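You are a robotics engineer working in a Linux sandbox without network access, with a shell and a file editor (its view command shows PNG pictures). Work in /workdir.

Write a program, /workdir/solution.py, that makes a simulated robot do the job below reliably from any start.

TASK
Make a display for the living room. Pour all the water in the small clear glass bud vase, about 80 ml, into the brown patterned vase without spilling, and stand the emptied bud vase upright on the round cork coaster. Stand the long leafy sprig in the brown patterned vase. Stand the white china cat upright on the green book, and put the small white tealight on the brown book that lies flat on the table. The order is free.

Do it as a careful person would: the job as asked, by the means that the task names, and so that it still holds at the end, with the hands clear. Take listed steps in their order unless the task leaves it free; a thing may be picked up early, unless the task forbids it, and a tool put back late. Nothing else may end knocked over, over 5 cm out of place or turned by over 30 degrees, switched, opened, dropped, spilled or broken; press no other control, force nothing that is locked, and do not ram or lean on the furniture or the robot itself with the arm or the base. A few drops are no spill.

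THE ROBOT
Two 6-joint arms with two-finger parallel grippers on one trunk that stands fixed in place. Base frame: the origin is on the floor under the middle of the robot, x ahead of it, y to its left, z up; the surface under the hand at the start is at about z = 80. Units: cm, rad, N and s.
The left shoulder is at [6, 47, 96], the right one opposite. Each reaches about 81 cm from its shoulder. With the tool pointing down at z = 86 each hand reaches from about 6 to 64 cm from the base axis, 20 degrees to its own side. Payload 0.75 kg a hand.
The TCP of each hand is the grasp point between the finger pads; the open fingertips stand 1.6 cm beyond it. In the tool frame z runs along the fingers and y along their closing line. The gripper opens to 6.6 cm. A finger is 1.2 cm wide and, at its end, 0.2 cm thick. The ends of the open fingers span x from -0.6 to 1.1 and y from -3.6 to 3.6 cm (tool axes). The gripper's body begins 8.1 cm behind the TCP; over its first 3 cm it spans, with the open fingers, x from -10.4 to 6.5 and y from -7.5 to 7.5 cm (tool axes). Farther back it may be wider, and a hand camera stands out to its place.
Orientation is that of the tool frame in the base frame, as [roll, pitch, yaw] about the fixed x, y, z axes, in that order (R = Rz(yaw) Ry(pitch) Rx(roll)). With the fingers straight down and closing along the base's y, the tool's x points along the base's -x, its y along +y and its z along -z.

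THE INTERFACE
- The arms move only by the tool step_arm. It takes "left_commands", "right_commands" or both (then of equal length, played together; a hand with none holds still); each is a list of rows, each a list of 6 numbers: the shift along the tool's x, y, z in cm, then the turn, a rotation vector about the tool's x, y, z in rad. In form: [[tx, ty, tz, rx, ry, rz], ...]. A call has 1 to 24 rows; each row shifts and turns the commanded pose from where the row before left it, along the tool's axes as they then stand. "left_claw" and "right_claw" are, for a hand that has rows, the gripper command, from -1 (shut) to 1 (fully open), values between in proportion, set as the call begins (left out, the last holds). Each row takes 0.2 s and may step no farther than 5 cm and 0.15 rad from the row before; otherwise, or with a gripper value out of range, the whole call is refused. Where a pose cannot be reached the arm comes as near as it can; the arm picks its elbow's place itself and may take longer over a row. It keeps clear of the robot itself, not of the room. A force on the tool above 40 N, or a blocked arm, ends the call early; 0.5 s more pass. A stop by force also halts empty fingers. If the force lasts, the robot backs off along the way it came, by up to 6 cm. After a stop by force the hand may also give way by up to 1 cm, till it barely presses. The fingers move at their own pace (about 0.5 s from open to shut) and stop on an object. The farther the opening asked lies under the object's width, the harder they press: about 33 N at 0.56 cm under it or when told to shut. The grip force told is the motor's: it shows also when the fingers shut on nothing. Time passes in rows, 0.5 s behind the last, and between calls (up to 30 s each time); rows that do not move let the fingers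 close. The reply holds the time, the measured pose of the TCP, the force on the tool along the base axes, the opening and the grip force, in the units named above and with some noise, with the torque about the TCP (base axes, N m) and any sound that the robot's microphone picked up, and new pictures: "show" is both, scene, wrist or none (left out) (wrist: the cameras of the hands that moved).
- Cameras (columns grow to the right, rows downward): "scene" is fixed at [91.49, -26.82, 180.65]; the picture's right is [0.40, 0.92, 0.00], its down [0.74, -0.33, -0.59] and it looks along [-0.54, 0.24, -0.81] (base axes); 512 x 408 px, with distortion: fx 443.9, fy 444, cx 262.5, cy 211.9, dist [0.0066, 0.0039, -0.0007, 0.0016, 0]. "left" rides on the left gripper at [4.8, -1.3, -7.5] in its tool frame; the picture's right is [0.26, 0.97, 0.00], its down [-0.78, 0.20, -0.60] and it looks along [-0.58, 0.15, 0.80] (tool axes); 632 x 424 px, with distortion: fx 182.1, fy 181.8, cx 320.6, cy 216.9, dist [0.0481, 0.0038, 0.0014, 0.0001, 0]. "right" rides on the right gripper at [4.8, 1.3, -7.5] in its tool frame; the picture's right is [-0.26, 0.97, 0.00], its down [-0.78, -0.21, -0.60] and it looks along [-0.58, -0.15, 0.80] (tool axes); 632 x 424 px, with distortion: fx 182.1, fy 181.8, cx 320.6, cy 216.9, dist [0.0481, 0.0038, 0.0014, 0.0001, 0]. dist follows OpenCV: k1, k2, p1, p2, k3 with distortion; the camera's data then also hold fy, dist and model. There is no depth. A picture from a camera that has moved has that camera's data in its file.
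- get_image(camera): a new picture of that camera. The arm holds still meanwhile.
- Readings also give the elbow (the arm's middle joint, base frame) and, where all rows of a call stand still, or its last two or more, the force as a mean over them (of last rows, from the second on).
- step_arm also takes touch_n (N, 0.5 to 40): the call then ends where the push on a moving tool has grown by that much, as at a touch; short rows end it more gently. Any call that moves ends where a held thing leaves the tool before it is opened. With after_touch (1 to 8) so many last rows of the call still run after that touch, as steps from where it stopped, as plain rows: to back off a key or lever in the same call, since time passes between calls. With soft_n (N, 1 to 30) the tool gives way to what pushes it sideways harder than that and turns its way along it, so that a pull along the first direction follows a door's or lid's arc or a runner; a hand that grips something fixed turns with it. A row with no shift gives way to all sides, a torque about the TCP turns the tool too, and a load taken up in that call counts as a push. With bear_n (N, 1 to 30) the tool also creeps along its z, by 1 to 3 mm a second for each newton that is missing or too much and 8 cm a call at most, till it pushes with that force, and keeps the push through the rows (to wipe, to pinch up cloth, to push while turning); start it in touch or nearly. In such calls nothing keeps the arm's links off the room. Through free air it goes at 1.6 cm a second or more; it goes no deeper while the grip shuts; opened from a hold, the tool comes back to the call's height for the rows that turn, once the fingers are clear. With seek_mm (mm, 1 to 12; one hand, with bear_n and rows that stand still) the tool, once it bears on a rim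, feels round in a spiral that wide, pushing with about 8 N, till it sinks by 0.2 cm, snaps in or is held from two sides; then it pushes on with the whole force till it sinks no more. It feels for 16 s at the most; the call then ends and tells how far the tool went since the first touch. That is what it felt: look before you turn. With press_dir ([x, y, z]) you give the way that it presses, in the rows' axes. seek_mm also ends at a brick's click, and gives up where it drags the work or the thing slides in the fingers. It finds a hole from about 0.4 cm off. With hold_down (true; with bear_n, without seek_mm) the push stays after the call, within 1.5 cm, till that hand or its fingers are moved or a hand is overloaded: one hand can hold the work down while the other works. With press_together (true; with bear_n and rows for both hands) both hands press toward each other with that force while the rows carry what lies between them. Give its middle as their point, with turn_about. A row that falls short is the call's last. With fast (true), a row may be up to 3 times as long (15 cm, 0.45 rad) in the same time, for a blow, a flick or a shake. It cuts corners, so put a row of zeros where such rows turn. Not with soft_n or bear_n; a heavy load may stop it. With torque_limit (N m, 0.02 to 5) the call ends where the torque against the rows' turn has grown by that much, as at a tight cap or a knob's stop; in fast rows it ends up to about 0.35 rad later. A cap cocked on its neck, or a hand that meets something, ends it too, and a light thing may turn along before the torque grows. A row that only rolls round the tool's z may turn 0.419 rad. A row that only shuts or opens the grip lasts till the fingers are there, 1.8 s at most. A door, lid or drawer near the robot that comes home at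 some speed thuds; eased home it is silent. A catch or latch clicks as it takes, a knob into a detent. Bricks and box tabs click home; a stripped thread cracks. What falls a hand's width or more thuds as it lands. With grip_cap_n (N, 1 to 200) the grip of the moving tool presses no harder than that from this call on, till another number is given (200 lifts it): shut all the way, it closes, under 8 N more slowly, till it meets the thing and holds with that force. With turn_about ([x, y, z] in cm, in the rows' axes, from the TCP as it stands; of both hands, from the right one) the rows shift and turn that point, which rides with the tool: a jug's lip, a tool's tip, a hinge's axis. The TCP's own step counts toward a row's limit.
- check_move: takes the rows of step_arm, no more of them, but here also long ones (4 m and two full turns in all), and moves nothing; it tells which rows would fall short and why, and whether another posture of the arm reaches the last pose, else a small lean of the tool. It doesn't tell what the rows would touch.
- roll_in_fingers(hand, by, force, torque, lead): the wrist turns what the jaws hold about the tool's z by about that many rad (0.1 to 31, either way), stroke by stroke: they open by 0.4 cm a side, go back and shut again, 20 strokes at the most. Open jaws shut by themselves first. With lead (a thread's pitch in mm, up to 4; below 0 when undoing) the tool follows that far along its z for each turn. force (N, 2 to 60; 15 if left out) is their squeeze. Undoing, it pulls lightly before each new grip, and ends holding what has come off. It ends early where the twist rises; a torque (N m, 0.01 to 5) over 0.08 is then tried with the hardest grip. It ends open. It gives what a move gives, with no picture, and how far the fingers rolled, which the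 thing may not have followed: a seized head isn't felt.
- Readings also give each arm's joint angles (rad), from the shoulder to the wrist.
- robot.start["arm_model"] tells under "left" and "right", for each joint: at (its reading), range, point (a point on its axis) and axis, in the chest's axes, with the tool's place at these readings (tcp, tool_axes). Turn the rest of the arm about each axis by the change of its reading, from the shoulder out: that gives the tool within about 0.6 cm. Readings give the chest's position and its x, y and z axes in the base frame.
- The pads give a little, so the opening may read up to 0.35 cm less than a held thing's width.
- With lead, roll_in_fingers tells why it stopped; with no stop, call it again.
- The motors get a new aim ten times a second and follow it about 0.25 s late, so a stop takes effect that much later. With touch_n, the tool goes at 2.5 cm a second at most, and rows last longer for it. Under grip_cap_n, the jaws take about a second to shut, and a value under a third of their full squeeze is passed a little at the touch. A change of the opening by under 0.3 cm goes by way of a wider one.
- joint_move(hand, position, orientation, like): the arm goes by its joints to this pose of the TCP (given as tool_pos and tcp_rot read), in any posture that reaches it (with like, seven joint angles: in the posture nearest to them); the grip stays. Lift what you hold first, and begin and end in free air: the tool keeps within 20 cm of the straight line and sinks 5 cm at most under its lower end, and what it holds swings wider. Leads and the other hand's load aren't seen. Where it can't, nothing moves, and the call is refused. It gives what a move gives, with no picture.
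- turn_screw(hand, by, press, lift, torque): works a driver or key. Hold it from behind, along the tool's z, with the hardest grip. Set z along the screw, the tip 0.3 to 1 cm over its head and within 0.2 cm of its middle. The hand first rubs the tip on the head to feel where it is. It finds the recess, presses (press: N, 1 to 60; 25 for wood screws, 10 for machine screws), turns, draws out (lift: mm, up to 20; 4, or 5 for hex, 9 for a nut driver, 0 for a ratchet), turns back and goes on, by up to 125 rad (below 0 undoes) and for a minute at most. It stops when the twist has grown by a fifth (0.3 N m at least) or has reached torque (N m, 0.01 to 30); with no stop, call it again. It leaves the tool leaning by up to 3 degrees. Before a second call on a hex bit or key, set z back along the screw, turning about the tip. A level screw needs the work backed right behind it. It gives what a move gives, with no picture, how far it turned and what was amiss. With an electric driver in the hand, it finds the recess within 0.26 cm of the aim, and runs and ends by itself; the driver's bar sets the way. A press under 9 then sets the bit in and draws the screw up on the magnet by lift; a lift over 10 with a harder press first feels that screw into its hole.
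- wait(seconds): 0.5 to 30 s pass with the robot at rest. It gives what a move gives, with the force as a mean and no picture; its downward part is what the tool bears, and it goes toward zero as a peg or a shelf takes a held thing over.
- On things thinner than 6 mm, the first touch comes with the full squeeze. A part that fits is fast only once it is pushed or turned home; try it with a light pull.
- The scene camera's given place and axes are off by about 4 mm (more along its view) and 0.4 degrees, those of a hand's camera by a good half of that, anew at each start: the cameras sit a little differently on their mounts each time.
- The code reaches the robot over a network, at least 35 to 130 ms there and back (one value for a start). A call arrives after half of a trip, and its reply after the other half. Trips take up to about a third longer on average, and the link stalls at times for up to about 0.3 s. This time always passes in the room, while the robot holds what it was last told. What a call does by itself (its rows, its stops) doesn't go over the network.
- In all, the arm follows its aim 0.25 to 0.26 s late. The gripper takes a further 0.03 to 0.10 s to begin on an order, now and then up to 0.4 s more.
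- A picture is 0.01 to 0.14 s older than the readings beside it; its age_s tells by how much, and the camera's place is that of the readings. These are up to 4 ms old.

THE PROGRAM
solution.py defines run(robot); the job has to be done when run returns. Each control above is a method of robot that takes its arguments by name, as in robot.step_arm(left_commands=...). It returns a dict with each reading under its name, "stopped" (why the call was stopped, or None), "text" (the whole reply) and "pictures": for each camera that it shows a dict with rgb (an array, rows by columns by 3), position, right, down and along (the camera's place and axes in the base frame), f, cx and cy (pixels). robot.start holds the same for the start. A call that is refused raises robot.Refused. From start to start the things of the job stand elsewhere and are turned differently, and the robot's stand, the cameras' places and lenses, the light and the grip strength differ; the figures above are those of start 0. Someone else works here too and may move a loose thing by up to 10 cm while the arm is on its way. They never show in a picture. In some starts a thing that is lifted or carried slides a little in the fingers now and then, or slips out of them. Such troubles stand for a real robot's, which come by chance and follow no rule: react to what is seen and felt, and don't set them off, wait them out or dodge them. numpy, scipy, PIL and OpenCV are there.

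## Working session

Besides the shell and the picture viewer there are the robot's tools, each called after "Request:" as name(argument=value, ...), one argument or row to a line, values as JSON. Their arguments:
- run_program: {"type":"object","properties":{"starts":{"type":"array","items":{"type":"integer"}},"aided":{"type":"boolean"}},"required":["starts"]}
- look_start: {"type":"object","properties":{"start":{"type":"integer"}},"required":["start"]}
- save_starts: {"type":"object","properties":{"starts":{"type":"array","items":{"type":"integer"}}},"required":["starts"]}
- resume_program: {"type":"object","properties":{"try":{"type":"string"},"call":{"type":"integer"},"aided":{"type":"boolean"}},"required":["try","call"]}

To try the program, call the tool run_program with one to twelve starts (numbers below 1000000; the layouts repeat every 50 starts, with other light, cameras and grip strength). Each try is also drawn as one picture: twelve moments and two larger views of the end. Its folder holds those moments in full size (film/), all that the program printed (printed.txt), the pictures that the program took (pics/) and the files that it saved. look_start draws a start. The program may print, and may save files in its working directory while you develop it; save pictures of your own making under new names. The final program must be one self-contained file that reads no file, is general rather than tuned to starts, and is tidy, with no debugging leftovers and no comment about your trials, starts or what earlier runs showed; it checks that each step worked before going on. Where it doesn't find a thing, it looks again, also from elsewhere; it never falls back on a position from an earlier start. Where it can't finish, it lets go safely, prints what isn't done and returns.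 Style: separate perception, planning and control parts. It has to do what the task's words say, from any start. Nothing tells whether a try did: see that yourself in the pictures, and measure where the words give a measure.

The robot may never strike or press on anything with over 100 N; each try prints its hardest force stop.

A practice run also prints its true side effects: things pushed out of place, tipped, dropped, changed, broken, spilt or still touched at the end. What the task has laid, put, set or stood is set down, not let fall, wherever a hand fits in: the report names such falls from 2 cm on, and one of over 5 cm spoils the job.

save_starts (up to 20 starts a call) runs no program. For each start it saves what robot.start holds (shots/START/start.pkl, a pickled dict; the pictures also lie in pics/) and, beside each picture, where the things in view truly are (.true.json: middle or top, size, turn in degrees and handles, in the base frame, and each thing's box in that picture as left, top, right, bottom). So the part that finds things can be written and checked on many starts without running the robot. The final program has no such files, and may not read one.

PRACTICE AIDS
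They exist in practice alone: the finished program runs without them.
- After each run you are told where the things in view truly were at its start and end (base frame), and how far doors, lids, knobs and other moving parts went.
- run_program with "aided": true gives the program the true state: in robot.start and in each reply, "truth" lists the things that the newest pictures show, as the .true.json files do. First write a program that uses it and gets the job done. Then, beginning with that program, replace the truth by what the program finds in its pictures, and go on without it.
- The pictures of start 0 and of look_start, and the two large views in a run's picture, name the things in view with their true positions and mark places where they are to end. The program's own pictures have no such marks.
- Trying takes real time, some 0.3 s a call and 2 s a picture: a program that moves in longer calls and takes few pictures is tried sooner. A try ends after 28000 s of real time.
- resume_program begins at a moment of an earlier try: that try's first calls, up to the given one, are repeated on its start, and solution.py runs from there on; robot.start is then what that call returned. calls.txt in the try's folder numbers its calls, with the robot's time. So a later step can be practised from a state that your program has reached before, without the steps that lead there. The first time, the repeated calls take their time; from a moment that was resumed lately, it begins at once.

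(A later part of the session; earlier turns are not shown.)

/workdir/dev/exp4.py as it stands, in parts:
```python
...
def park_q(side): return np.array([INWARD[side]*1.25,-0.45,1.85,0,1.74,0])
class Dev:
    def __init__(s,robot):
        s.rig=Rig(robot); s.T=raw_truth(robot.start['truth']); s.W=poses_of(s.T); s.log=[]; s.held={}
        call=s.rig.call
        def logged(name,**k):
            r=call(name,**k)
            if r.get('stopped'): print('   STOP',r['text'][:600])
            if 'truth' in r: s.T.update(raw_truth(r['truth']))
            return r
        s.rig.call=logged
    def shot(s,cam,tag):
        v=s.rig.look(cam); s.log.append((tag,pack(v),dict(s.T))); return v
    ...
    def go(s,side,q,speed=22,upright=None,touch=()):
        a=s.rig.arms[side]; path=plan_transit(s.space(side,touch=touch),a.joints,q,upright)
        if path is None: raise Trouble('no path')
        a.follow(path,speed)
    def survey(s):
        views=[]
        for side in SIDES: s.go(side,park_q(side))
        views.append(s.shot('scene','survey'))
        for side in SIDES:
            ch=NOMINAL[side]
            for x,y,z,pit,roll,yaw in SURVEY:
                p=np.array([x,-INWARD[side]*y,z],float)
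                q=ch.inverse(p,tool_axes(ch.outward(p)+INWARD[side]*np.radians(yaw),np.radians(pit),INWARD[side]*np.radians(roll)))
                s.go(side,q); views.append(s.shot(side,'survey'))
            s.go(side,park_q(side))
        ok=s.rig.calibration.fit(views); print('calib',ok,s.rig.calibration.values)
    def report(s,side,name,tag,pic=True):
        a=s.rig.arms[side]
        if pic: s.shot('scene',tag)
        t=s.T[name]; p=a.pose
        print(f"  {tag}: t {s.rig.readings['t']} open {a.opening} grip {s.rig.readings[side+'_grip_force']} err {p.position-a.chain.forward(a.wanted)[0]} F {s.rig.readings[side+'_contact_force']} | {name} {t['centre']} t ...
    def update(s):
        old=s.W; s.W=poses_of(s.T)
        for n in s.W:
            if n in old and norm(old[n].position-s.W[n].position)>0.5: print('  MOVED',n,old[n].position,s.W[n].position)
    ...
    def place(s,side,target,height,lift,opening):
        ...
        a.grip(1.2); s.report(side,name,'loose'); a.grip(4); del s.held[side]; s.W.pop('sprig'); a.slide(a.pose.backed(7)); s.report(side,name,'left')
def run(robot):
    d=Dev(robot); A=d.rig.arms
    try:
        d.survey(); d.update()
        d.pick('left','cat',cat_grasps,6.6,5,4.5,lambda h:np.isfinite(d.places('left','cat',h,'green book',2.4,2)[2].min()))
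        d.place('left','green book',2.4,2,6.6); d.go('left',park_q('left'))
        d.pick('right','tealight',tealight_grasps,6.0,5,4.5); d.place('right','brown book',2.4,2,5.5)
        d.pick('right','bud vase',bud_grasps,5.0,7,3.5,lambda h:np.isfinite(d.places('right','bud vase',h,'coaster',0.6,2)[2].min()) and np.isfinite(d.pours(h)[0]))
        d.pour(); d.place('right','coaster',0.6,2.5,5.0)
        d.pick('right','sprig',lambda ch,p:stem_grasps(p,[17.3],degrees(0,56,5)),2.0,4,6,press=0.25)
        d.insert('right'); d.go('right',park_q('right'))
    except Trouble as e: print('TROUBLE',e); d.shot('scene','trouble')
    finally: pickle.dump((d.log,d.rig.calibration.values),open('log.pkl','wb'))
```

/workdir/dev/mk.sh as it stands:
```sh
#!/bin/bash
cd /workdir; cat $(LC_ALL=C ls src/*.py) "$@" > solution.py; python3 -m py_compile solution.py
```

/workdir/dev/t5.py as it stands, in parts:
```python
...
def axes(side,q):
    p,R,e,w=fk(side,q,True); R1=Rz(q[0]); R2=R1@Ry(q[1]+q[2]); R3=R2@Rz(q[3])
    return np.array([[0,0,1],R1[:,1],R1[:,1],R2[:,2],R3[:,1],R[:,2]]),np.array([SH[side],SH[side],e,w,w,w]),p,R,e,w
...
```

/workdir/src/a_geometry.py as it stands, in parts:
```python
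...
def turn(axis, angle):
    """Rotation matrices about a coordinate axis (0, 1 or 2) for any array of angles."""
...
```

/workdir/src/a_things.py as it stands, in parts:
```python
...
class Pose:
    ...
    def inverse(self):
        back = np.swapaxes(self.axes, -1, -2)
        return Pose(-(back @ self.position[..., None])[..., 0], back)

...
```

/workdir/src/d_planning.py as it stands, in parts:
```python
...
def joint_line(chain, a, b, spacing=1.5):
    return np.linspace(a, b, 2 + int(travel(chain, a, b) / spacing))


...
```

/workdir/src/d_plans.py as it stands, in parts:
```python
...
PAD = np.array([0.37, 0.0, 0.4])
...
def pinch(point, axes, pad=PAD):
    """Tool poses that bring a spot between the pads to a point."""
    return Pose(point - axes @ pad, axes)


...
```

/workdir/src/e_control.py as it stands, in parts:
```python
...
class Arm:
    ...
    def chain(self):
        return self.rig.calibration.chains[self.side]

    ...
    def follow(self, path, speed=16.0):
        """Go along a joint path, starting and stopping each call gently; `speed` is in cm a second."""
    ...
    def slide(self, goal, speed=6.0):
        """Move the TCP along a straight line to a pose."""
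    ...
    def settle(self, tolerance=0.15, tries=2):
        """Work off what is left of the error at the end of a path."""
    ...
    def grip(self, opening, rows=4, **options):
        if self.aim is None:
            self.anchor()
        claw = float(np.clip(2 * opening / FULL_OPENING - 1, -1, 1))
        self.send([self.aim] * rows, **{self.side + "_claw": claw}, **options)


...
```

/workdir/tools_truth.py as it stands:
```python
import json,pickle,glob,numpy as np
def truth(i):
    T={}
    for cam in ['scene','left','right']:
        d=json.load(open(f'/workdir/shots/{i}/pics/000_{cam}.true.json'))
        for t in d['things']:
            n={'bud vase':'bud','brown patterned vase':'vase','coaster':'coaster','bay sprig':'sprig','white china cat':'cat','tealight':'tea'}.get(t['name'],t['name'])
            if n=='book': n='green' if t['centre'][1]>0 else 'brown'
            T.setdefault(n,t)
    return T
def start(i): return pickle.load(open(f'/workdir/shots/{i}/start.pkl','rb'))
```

View /workdir/view/a.png

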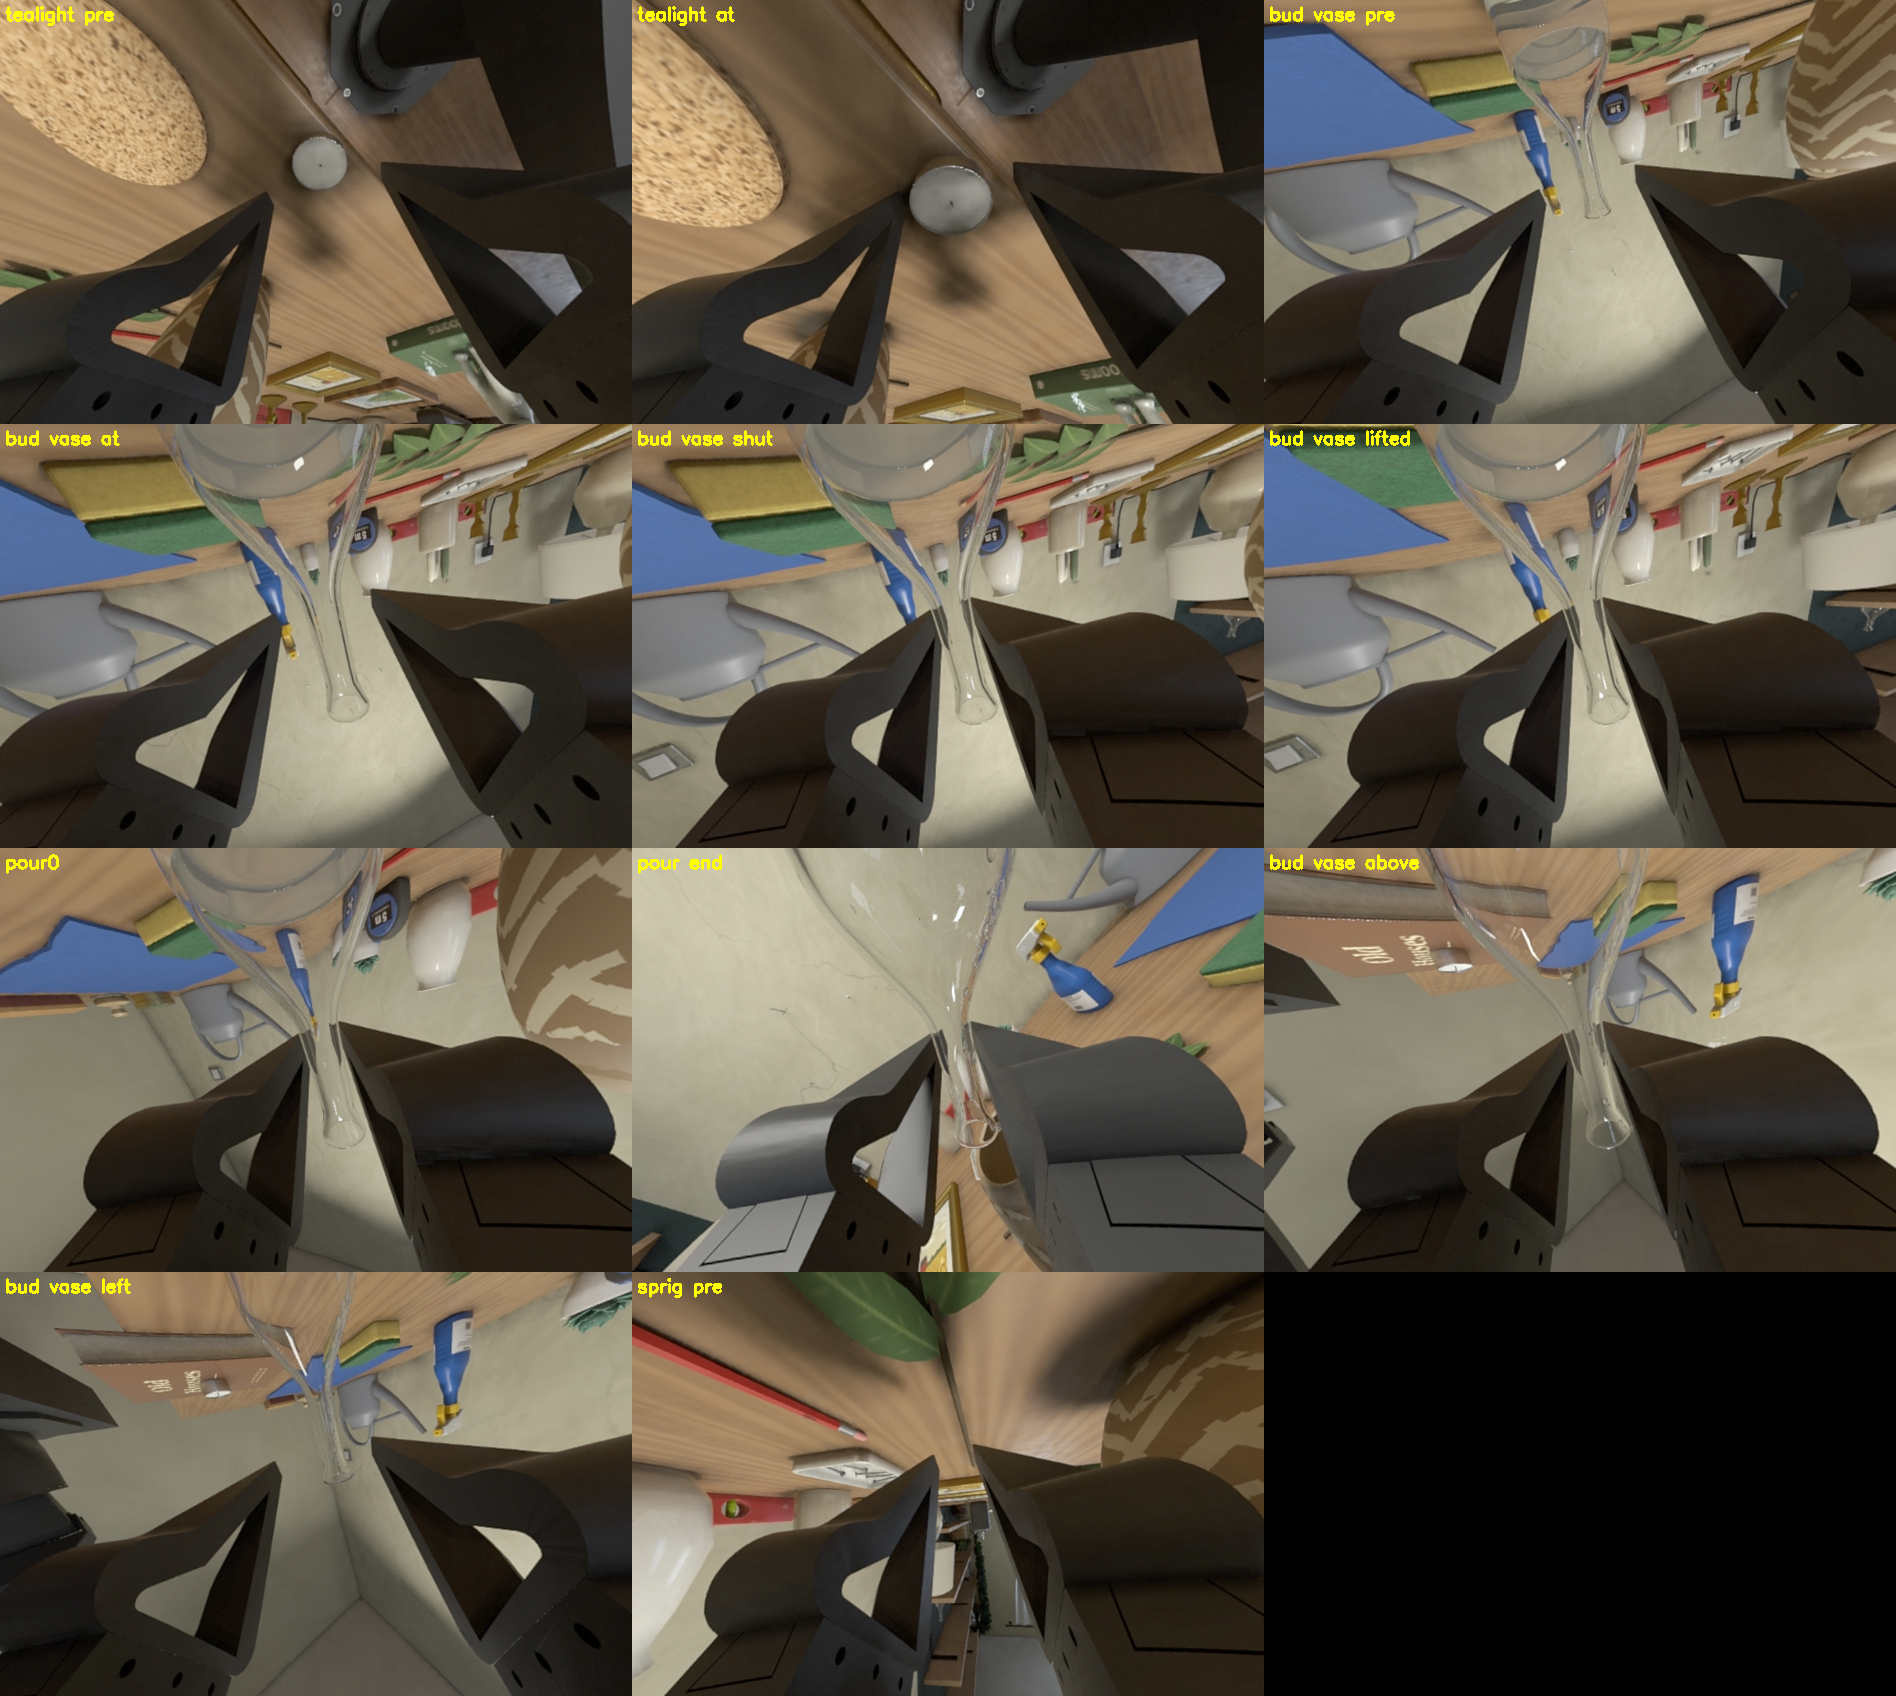

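```bash
cd /workdir && cat > dev/mkcache.py <<'E'
# collects calibrations of earlier practice runs so that experiments may skip the survey
import pickle,glob,os,re,numpy as np,json
P='/workdir/dev/cache.json'; C=json.load(open(P)) if os.path.exists(P) else {}
for f in sorted(glob.glob('/workdir/runs/*/log.pkl')):
    if int(f.split('/')[-2][:3])<7 or os.path.exists(f+'.seen'): continue
    open(f+'.seen','w'); d=pickle.load(open(f,'rb'))
    for e in d[0]:
        if e[0]=='survey' and e[1]['source']=='scene' and np.any(d[1]): C.setdefault('%.1f %.1f'%tuple(e[1]['told'][0][:2]),np.round(d[1],5).tolist()); break
json.dump(C,open(P,'w')); open('/workdir/dev/cache.py','w').write('\nCACHE='+repr(C)+'\n'); print(list(C))
E
python3 dev/mkcache.py
python3 - <<'E'
s=open('/workdir/dev/exp4.py').read()
s=s[:s.index('def run(robot)')]
s=s.replace("s.log=[]; s.held={}","s.log=[]; s.held={}; s.calls=[]; s.key='%.1f %.1f'%tuple(robot.start['pictures']['scene']['position'][:2])")
s=s.replace("""            if r.get('stopped'): print('   STOP',r['text'][:600])""","""            if r.get('stopped'): print('   STOP',r['stopped'],r['t'])
            if name!='get_image': s.calls.append((name,k,{a:b for a,b in r.items() if a not in('pictures','truth')},{a:(b.aim,b.wanted) for a,b in s.rig.arms.items()}))""")
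s=s.replace("""        views.append(s.shot('scene','survey'))
""","""        if s.key in CACHE: s.rig.calibration.values=np.array(CACHE[s.key]); return
        views.append(s.shot('scene','survey'))
""")
s=s.replace("print('calib',ok,s.rig.calibration.values)","print('calib',ok)")
s+="""    def save(s): pickle.dump((s.log,s.rig.calibration.values,s.calls),open('log.pkl','wb'))
"""
open('/workdir/dev/devjob.py','w').write(s)
E
cat > dev/exp5.py <<'E'

def run(robot):
    d=Dev(robot); A=d.rig.arms
    try:
        d.survey(); d.update(); a=A['left']; a.grip(6.6)
        def tool(clos,x,y,z):
            cat=d.W['cat']; best=None
            for c in (clos,clos+180):
                t=pinch(cat.place([x,y,z])[0],cat.axes@turn(2,np.radians(c)-np.pi/2)@turn(1,np.pi),PAD*[1,0,0]); q=a.chain.inverse(*t)
                if np.isfinite(q).all() and (best is None or abs(q[5])<best[0]): best=(abs(q[5]),t)
            return best[1]
        for clos,x,y,zs in ((90,0.5,0,(10.5,9,7.5,6,4.5)),(0,0.7,0.0,(11,10,9)),(90,2.0,0,(10,8,6,4.5)),(90,-1.2,0,(10,8,6,4.5))):
            t=tool(clos,x,y,14); d.go('left',a.chain.inverse(*t)); a.settle()
            for z in zs:
                t=tool(clos,x,y,z); a.slide(t,4); a.settle(); a.grip(0,rows=8,grip_cap_n=10); d.shot('left','probe'); d.report('left','cat',f'probe {clos} {x} {z}',False); a.grip(6.6,grip_cap_n=200); d.update()
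            a.slide(tool(clos,x,y,14))
        d.go('left',park_q('left'))
        a=A['right']
        for q in ([0,0.3,1.2,0,1,0],[0,0.5,0.8,0,1,0],[0,0.6,1.0,0.2,1.2,0.2],[0.1,0.4,0.8,0,1,0],[0,0.3,1.0,0.2,1.2,0.2],[0.1,0.6,0.6,0,1,0],[0.1,0.7,0.7,0,1,0],[0,0.6,0.6,0,1.2,0],[0,0.5,0.7,0,1,0],[0,0.6,0.5,0,1,0]):
            try: a.follow(joint_line(a.chain,a.joints,np.array(q,float)),8)
            except Interrupted as e: pass
            print(q,d.rig.readings['right_contact_force'])
    except Trouble as e: print('TROUBLE',e); d.shot('scene','trouble')
    finally: d.save()
E
dev/mk.sh dev/base_dev.py dev/cache.py dev/devjob.py dev/exp5.py; python3 dev/fake.py 3 | tail -5
```

```text
['96.8 19.2', '72.0 -55.9']
[0.1, 0.7, 0.7, 0, 1, 0] [0.3, -0.7, -0.9]
[0, 0.6, 0.6, 0, 1.2, 0] [0.3, -0.7, -0.9]
[0, 0.5, 0.7, 0, 1, 0] [0.3, -0.7, -0.9]
[0, 0.6, 0.5, 0, 1, 0] [0.3, -0.7, -0.9]
calls 113 pics 16
```

Request:
run_program(
  starts=[3,9],
  aided=true,
)

```text
start 3: the program ran to its end; ended at 201 s after 112 calls; force stops 0; side effects: none; picture: runs/008_start3/film.png
truly, at the start (base frame, cm): bud vase middle [50.2, -24.4, 87.5], turned 139.0 degrees; brown patterned vase middle [48.4, -3.2, 89.5], turned 38.0 degrees; coaster middle [32.5, -22.0, 80.3], turned -60.0 degrees; bay sprig middle [60.1, -11.0, 80.5], turned 0.0 degrees; white china cat middle [32.0, 9.9, 85.1], turned -1.0 degrees; book middle [33.5, 25.3, 81.2], turned -180.0 degrees; tealight middle [37.1, 1.1, 80.8], turned -101.0 degrees; book middle [33.5, -46.7, 81.2], turned -180.0 degrees
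truly, at the end (base frame, cm): bud vase middle [50.2, -24.4, 87.5], turned 139.0 degrees; brown patterned vase middle [48.4, -3.2, 89.5], turned 38.0 degrees; coaster middle [32.5, -22.0, 80.3], turned -60.0 degrees; bay sprig middle [60.1, -11.0, 80.5], turned 0.0 degrees; white china cat middle [31.9, 9.4, 85.1], turned -9.0 degrees; book middle [33.5, 25.3, 81.2], turned -180.0 degrees; tealight middle [37.1, 1.1, 80.8], turned -101.0 degrees; book middle [33.5, -46.7, 81.2], turned -180.0 degrees; water mister trigger middle [76.9, -37.0, 98.0], turned to -0.0 degrees (shut 0.0, open 20.0); water mister middle [80.0, -37.0, 91.2], turned 0.0 degrees; sponge middle [60.0, -41.0, 81.6]; microfibre cloth middle [69.1, -64.1, 80.3], its own corners [[52.5, -47.2, 80.3], [52.4, -79.5, 80.5], [84.6, -80.4, 80.4], [84.8, -48.0, 80.3]], 100% lying open
truly, parts that move: second table drawer slides from 0 (shut) to 340 (open) mm: 0 at the start, 0 to 0 on the way, 0 at the end; third table drawer slides from 0 (shut) to 340 (open) mm: 0 at the start, 0 to 0 on the way, 0 at the end; water mister trigger turns from 0 (shut) to 20 (open) degrees: -0 at the start, -0 to -0 on the way, -0 at the end; right table drawer slides from 0 (shut) to 340 (open) mm: 0 at the start, 0 to 0 on the way, 0 at the end
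32.1, 10.0, 85.3] tilt 3 yaw -2.0 z [80.0, 90.6] in tool [ 0.83 -0.34 -0.62]
  MOVED cat [32.  10.2 80. ] [32.1  9.7 80. ]
  probe 0 0.7 11: t 68.7 open 4.38 grip 9.7 err [-0.07  0.08  0.16] F [11.0, -12.8, 0.1] | cat [31.9, 9.8, 85.2] tilt 0 yaw -2.0 z [80.0, 90.3] in tool [ 0.4  -0.87  5.95]
  probe 0 0.7 10: t 77.1 open 4.39 grip 9.3 err [ 0.18 -0.22 -0.05] F [1.1, -0.3, 5.0] | cat [31.9, 9.8, 85.1] tilt 0 yaw -2.0 z [80.0, 90.3] in tool [ 0.61 -0.92  4.84]
  probe 0 0.7 9: t 84.9 open 4.38 grip 9.6 err [ 0.08 -0.22  0.04] F [-3.5, 5.9, 2.0] | cat [31.9, 9.8, 85.1] tilt 0 yaw -2.0 z [80.0, 90.3] in tool [ 0.6  -0.81  3.93]
  probe 90 2.0 10: t 98.5 open 3.86 grip 8.6 err [-0.1  -0.19 -0.15] F [1.6, -2.1, 6.1] | cat [31.9, 10.0, 85.2] tilt 0 yaw -2.0 z [80.0, 90.3] in tool [2.27 0.41 4.66]
  probe 90 2.0 8: t 105.6 open 4.71 grip 9.1 err [ 0.12 -0.01 -0.15] F [-1.7, 0.5, 6.4] | cat [31.9, 9.9, 85.1] tilt 0 yaw -2.0 z [80.0, 90.3] in tool [ 2.49 -0.07  2.75]
  probe 90 2.0 6: t 114.4 open 4.66 grip 9.1 err [-0.14 -0.31  0.3 ] F [10.1, -13.2, -0.4] | cat [31.8, 9.5, 85.2] tilt 0 yaw -3.0 z [80.0, 90.3] in tool [ 2.33 -0.08  1.09]
  probe 90 2.0 4.5: t 123.0 open 4.34 grip 7.2 err [ 0.22 -0.04  0.35] F [8.6, -10.8, -0.3] | cat [31.8, 9.2, 85.3] tilt 4 yaw -5.0 z [80.0, 90.6] in tool [ 2.58 -0.29 -0.46]
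  MOVED cat [31.8  9.5 80. ] [31.8  8.9 80. ]
  probe 90 -1.2 10: t 137.9 open 3.9 grip 8.4 err [-0.22  0.34  0.16] F [3.7, -5.9, -0.3] | cat [31.8, 9.5, 85.2] tilt 1 yaw -7.0 z [80.0, 90.5] in tool [-1.04  0.25  4.96]
  probe 90 -1.2 8: t 144.7 open 4.69 grip 8.9 err [-0.06  0.18 -0.27] F [-1.5, 2.0, 4.0] | cat [31.8, 9.5, 85.1] tilt 0 yaw -10.0 z [80.0, 90.3] in tool [-0.9   0.02  2.63]
  probe 90 -1.2 6: t 153.5 open 4.56 grip 9.0 err [-0.01  0.25 -0.27] F [-5.3, 6.2, 2.7] | cat [31.8, 9.6, 85.1] tilt 0 yaw -10.0 z [80.0, 90.3] in tool [-0.87 -0.14  0.63]
  probe 90 -1.2 4.5: t 160.6 open 4.38 grip 8.1 err [ 0.07  0.19 -0.13] F [-0.7, -0.6, 7.0] | cat [31.9, 9.5, 85.2] tilt 1 yaw -9.0 z [80.0, 90.4] in tool [-0.91 -0.27 -0.83]
[0, 0.3, 1.2, 0, 1, 0] [-18.8, 1.0, -6.8]
[0, 0.5, 0.8, 0, 1, 0] [-26.2, -0.7, -12.5]
[0, 0.6, 1.0, 0.2, 1.2, 0.2] [-15.1, 0.0, -2.1]
[0.1, 0.4, 0.8, 0, 1, 0] [21.8, 1.4, 8.9]
[0, 0.3, 1.0, 0.2, 1.2, 0.2] [24.0, 1.2, 8.1]
[0.1, 0.6, 0.6, 0, 1, 0] [-28.2, -3.1, -13.9]
[0.1, 0.7, 0.7, 0, 1, 0] [4.9, 0.4, 8.2]
[0, 0.6, 0.6, 0, 1.2, 0] [2.1, 0.6, -7.7]
[0, 0.5, 0.7, 0, 1, 0] [24.7, -0.8, 10.2]
[0, 0.6, 0.5, 0, 1, 0] [-25.3, -0.3, -13.9]

start 9: the program ran to its end; ended at 196 s after 110 calls; force stops 0; side effects: none; picture: runs/008_start9/film.png
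truly, at the start (base frame, cm): bud vase middle [49.6, -30.3, 87.5], turned 173.0 degrees; brown patterned vase middle [47.6, -3.7, 89.5], turned 8.0 degrees; coaster middle [35.8, -18.9, 80.3], turned -119.0 degrees; bay sprig middle [60.1, -6.0, 80.5], turned 0.0 degrees; white china cat middle [33.5, 14.6, 85.1], turned -125.0 degrees; book middle [33.5, 30.2, 81.2], turned -180.0 degrees; tealight middle [29.1, -8.0, 80.8], turned 168.0 degrees; book middle [33.5, -41.8, 81.2], turned -180.0 degrees
truly, at the end (base frame, cm): bud vase middle [49.6, -30.3, 87.5], turned 173.0 degrees; brown patterned vase middle [47.6, -3.7, 89.5], turned 8.0 degrees; coaster middle [35.8, -18.9, 80.3], turned -119.0 degrees; bay sprig middle [60.1, -6.0, 80.5], turned 0.0 degrees; white china cat middle [31.1, 15.7, 85.1], turned -127.0 degrees; book middle [33.5, 30.2, 81.2], turned -180.0 degrees; tealight middle [29.1, -8.0, 80.8], turned 168.0 degrees; book middle [33.5, -41.8, 81.2], turned -180.0 degrees; water mister trigger middle [76.9, -32.0, 98.0], turned to -0.0 degrees (shut 0.0, open 20.0); water mister middle [80.0, -32.0, 91.2], turned 0.0 degrees; sponge middle [60.0, -36.0, 81.6]; microfibre cloth middle [69.0, -59.1, 80.3], its own corners [[52.5, -42.2, 80.3], [52.4, -74.5, 80.5], [84.6, -75.4, 80.4], [84.8, -43.0, 80.3]], 100% lying open
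truly, parts that move: second table drawer slides from 0 (shut) to 340 (open) mm: 0 at the start, 0 to 0 on the way, 0 at the end; third table drawer slides from 0 (shut) to 340 (open) mm: 0 at the start, 0 to 0 on the way, 0 at the end; water mister trigger turns from 0 (shut) to 20 (open) degrees: -0 at the start, -0 to -0 on the way, -0 at the end; right table drawer slides from 0 (shut) to 340 (open) mm: 0 at the start, 0 to 0 on the way, 0 at the end
F [-6.2, 6.9, 2.0] | cat [33.3, 14.7, 85.3] tilt 2 yaw -125.0 z [80.0, 90.5] in tool [ 0.95 -0.39 -0.67]
  probe 0 0.7 11: t 68.1 open 4.39 grip 9.9 err [ 0.12 -0.25  0.41] F [2.2, -2.7, 0.8] | cat [33.0, 14.6, 85.2] tilt 0 yaw -125.0 z [80.1, 90.4] in tool [0.66 0.65 6.2 ]
  probe 0 0.7 10: t 75.5 open 4.4 grip 10.0 err [ 0.22 -0.22  0.07] F [-4.2, 4.9, 1.2] | cat [32.8, 14.4, 85.2] tilt 0 yaw -125.0 z [80.0, 90.3] in tool [0.68 0.54 4.87]
  probe 0 0.7 9: t 83.1 open 4.37 grip 9.7 err [-0.    0.15 -0.12] F [0.9, -0.3, 6.6] | cat [32.8, 14.3, 85.1] tilt 0 yaw -125.0 z [80.0, 90.3] in tool [0.21 0.48 3.78]
  probe 90 2.0 10: t 97.6 open 3.87 grip 8.9 err [-0.02  0.01 -0.19] F [-2.9, 4.7, 0.6] | cat [33.0, 14.2, 85.2] tilt 1 yaw -124.0 z [80.0, 90.4] in tool [2.4  0.23 4.62]
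  probe 90 2.0 8: t 105.3 open 4.72 grip 9.4 err [-0.07  0.14 -0.22] F [-2.0, 2.7, 4.4] | cat [32.8, 14.4, 85.1] tilt 0 yaw -125.0 z [80.0, 90.3] in tool [ 2.39 -0.04  2.69]
  probe 90 2.0 6: t 112.1 open 4.57 grip 9.2 err [-0.07  0.11 -0.21] F [-0.9, 0.6, 6.0] | cat [32.5, 14.6, 85.1] tilt 0 yaw -126.0 z [80.0, 90.3] in tool [ 2.31 -0.24  0.71]
  probe 90 2.0 4.5: t 118.8 open 4.43 grip 8.5 err [-0.02  0.09 -0.19] F [-1.4, 3.2, 4.3] | cat [32.2, 14.9, 85.2] tilt 1 yaw -129.0 z [80.0, 90.4] in tool [ 2.37 -0.36 -0.88]
  probe 90 -1.2 10: t 131.2 open 3.88 grip 8.4 err [-0.15  0.1  -0.23] F [-3.4, 4.5, 3.5] | cat [32.3, 14.8, 85.1] tilt 0 yaw -129.0 z [80.0, 90.3] in tool [-0.83  0.36  4.67]
  probe 90 -1.2 8: t 139.7 open 4.72 grip 9.7 err [-0.19  0.16 -0.19] F [-2.3, 4.1, 3.6] | cat [32.0, 15.1, 85.1] tilt 0 yaw -129.0 z [80.0, 90.3] in tool [-0.81 -0.16  2.7 ]
  probe 90 -1.2 6: t 146.7 open 4.59 grip 8.8 err [-0.18  0.1  -0.27] F [1.8, -1.4, 5.5] | cat [31.6, 15.4, 85.1] tilt 0 yaw -128.0 z [80.0, 90.3] in tool [-0.81 -0.29  0.63]
  probe 90 -1.2 4.5: t 155.2 open 4.38 grip 9.0 err [-0.17 -0.03  0.09] F [5.6, -4.5, 0.1] | cat [31.2, 15.6, 85.3] tilt 2 yaw -127.0 z [80.0, 90.5] in tool [-0.79 -0.32 -0.72]
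  MOVED cat [31.6 15.4 80. ] [31.1 15.7 80. ]
[0, 0.3, 1.2, 0, 1, 0] [-20.0, 1.3, -8.2]
[0, 0.5, 0.8, 0, 1, 0] [-28.4, -0.9, -14.3]
[0, 0.6, 1.0, 0.2, 1.2, 0.2] [5.4, -0.5, 5.2]
[0.1, 0.4, 0.8, 0, 1, 0] [-1.1, -1.6, -7.7]
[0, 0.3, 1.0, 0.2, 1.2, 0.2] [25.1, 1.6, 11.0]
[0.1, 0.6, 0.6, 0, 1, 0] [-22.0, -2.7, -9.8]
[0.1, 0.7, 0.7, 0, 1, 0] [-13.8, -1.8, -1.8]
[0, 0.6, 0.6, 0, 1.2, 0] [-1.7, 1.2, -10.0]
[0, 0.5, 0.7, 0, 1, 0] [33.8, -0.3, 16.9]
[0, 0.6, 0.5, 0, 1, 0] [-30.9, 0.3, -17.9]
```

```bash
cd /workdir && for r in runs/008*; do echo $r; sed 's/err.*| //' $r/printed.txt | cut -c1-200; done
```

```text
runs/008_start3
  probe 90 0.5 10.5: t 21.6 open 3.88 grip 8.7 cat [32.0, 10.2, 85.1] tilt 0 yaw -1.0 z [80.0, 90.3] in tool [0.76 0.44 5.21]
  probe 90 0.5 9: t 30.6 open 3.89 grip 8.4 cat [32.0, 10.5, 85.3] tilt 2 yaw -1.0 z [80.0, 90.5] in tool [0.93 0.4  4.02]
  probe 90 0.5 7.5: t 37.2 open 4.69 grip 8.6 cat [32.1, 10.4, 85.1] tilt 0 yaw -2.0 z [80.0, 90.3] in tool [ 0.81 -0.03  2.22]
  probe 90 0.5 6: t 45.5 open 4.59 grip 9.2 cat [32.0, 10.2, 85.1] tilt 0 yaw -2.0 z [80.0, 90.3] in tool [ 0.96 -0.2   0.77]
  probe 90 0.5 4.5: t 54.1 open 4.32 grip 9.2 cat [32.1, 10.0, 85.3] tilt 3 yaw -2.0 z [80.0, 90.6] in tool [ 0.83 -0.34 -0.62]
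  MOVED cat [32.  10.2 80. ] [32.1  9.7 80. ]
  probe 0 0.7 11: t 68.7 open 4.38 grip 9.7 cat [31.9, 9.8, 85.2] tilt 0 yaw -2.0 z [80.0, 90.3] in tool [ 0.4  -0.87  5.95]
  probe 0 0.7 10: t 77.1 open 4.39 grip 9.3 cat [31.9, 9.8, 85.1] tilt 0 yaw -2.0 z [80.0, 90.3] in tool [ 0.61 -0.92  4.84]
  probe 0 0.7 9: t 84.9 open 4.38 grip 9.6 cat [31.9, 9.8, 85.1] tilt 0 yaw -2.0 z [80.0, 90.3] in tool [ 0.6  -0.81  3.93]
  probe 90 2.0 10: t 98.5 open 3.86 grip 8.6 cat [31.9, 10.0, 85.2] tilt 0 yaw -2.0 z [80.0, 90.3] in tool [2.27 0.41 4.66]
  probe 90 2.0 8: t 105.6 open 4.71 grip 9.1 cat [31.9, 9.9, 85.1] tilt 0 yaw -2.0 z [80.0, 90.3] in tool [ 2.49 -0.07  2.75]
  probe 90 2.0 6: t 114.4 open 4.66 grip 9.1 cat [31.8, 9.5, 85.2] tilt 0 yaw -3.0 z [80.0, 90.3] in tool [ 2.33 -0.08  1.09]
  probe 90 2.0 4.5: t 123.0 open 4.34 grip 7.2 cat [31.8, 9.2, 85.3] tilt 4 yaw -5.0 z [80.0, 90.6] in tool [ 2.58 -0.29 -0.46]
  MOVED cat [31.8  9.5 80. ] [31.8  8.9 80. ]
  probe 90 -1.2 10: t 137.9 open 3.9 grip 8.4 cat [31.8, 9.5, 85.2] tilt 1 yaw -7.0 z [80.0, 90.5] in tool [-1.04  0.25  4.96]
  probe 90 -1.2 8: t 144.7 open 4.69 grip 8.9 cat [31.8, 9.5, 85.1] tilt 0 yaw -10.0 z [80.0, 90.3] in tool [-0.9   0.02  2.63]
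  probe 90 -1.2 6: t 153.5 open 4.56 grip 9.0 cat [31.8, 9.6, 85.1] tilt 0 yaw -10.0 z [80.0, 90.3] in tool [-0.87 -0.14  0.63]
  probe 90 -1.2 4.5: t 160.6 open 4.38 grip 8.1 cat [31.9, 9.5, 85.2] tilt 1 yaw -9.0 z [80.0, 90.4] in tool [-0.91 -0.27 -0.83]
[0, 0.3, 1.2, 0, 1, 0] [-18.8, 1.0, -6.8]
[0, 0.5, 0.8, 0, 1, 0] [-26.2, -0.7, -12.5]
[0, 0.6, 1.0, 0.2, 1.2, 0.2] [-15.1, 0.0, -2.1]
[0.1, 0.4, 0.8, 0, 1, 0] [21.8, 1.4, 8.9]
[0, 0.3, 1.0, 0.2, 1.2, 0.2] [24.0, 1.2, 8.1]
[0.1, 0.6, 0.6, 0, 1, 0] [-28.2, -3.1, -13.9]
[0.1, 0.7, 0.7, 0, 1, 0] [4.9, 0.4, 8.2]
[0, 0.6, 0.6, 0, 1.2, 0] [2.1, 0.6, -7.7]
[0, 0.5, 0.7, 0, 1, 0] [24.7, -0.8, 10.2]
[0, 0.6, 0.5, 0, 1, 0] [-25.3, -0.3, -13.9]
runs/008_start9
  probe 90 0.5 10.5: t 20.7 open 3.88 grip 9.5 cat [33.6, 14.6, 85.2] tilt 0 yaw -125.0 z [80.0, 90.3] in tool [1.   0.27 5.09]
  probe 90 0.5 9: t 29.6 open 3.9 grip 8.7 cat [33.8, 14.4, 85.2] tilt 0 yaw -125.0 z [80.0, 90.3] in tool [0.91 0.25 3.81]
  probe 90 0.5 7.5: t 37.6 open 4.72 grip 9.5 cat [33.8, 14.5, 85.2] tilt 0 yaw -125.0 z [80.0, 90.3] in tool [ 0.87 -0.17  2.46]
  probe 90 0.5 6: t 44.4 open 4.57 grip 9.3 cat [33.5, 14.6, 85.1] tilt 0 yaw -125.0 z [80.0, 90.3] in tool [ 0.94 -0.23  0.87]
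  probe 90 0.5 4.5: t 51.9 open 4.36 grip 9.5 cat [33.3, 14.7, 85.3] tilt 2 yaw -125.0 z [80.0, 90.5] in tool [ 0.95 -0.39 -0.67]
  probe 0 0.7 11: t 68.1 open 4.39 grip 9.9 cat [33.0, 14.6, 85.2] tilt 0 yaw -125.0 z [80.1, 90.4] in tool [0.66 0.65 6.2 ]
  probe 0 0.7 10: t 75.5 open 4.4 grip 10.0 cat [32.8, 14.4, 85.2] tilt 0 yaw -125.0 z [80.0, 90.3] in tool [0.68 0.54 4.87]
  probe 0 0.7 9: t 83.1 open 4.37 grip 9.7 cat [32.8, 14.3, 85.1] tilt 0 yaw -125.0 z [80.0, 90.3] in tool [0.21 0.48 3.78]
  probe 90 2.0 10: t 97.6 open 3.87 grip 8.9 cat [33.0, 14.2, 85.2] tilt 1 yaw -124.0 z [80.0, 90.4] in tool [2.4  0.23 4.62]
  probe 90 2.0 8: t 105.3 open 4.72 grip 9.4 cat [32.8, 14.4, 85.1] tilt 0 yaw -125.0 z [80.0, 90.3] in tool [ 2.39 -0.04  2.69]
  probe 90 2.0 6: t 112.1 open 4.57 grip 9.2 cat [32.5, 14.6, 85.1] tilt 0 yaw -126.0 z [80.0, 90.3] in tool [ 2.31 -0.24  0.71]
  probe 90 2.0 4.5: t 118.8 open 4.43 grip 8.5 cat [32.2, 14.9, 85.2] tilt 1 yaw -129.0 z [80.0, 90.4] in tool [ 2.37 -0.36 -0.88]
  probe 90 -1.2 10: t 131.2 open 3.88 grip 8.4 cat [32.3, 14.8, 85.1] tilt 0 yaw -129.0 z [80.0, 90.3] in tool [-0.83  0.36  4.67]
  probe 90 -1.2 8: t 139.7 open 4.72 grip 9.7 cat [32.0, 15.1, 85.1] tilt 0 yaw -129.0 z [80.0, 90.3] in tool [-0.81 -0.16  2.7 ]
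  probe 90 -1.2 6: t 146.7 open 4.59 grip 8.8 cat [31.6, 15.4, 85.1] tilt 0 yaw -128.0 z [80.0, 90.3] in tool [-0.81 -0.29  0.63]
  probe 90 -1.2 4.5: t 155.2 open 4.38 grip 9.0 cat [31.2, 15.6, 85.3] tilt 2 yaw -127.0 z [80.0, 90.5] in tool [-0.79 -0.32 -0.72]
  MOVED cat [31.6 15.4 80. ] [31.1 15.7 80. ]
[0, 0.3, 1.2, 0, 1, 0] [-20.0, 1.3, -8.2]
[0, 0.5, 0.8, 0, 1, 0] [-28.4, -0.9, -14.3]
[0, 0.6, 1.0, 0.2, 1.2, 0.2] [5.4, -0.5, 5.2]
[0.1, 0.4, 0.8, 0, 1, 0] [-1.1, -1.6, -7.7]
[0, 0.3, 1.0, 0.2, 1.2, 0.2] [25.1, 1.6, 11.0]
[0.1, 0.6, 0.6, 0, 1, 0] [-22.0, -2.7, -9.8]
[0.1, 0.7, 0.7, 0, 1, 0] [-13.8, -1.8, -1.8]
[0, 0.6, 0.6, 0, 1.2, 0] [-1.7, 1.2, -10.0]
[0, 0.5, 0.7, 0, 1, 0] [33.8, -0.3, 16.9]
[0, 0.6, 0.5, 0, 1, 0] [-30.9, 0.3, -17.9]
```

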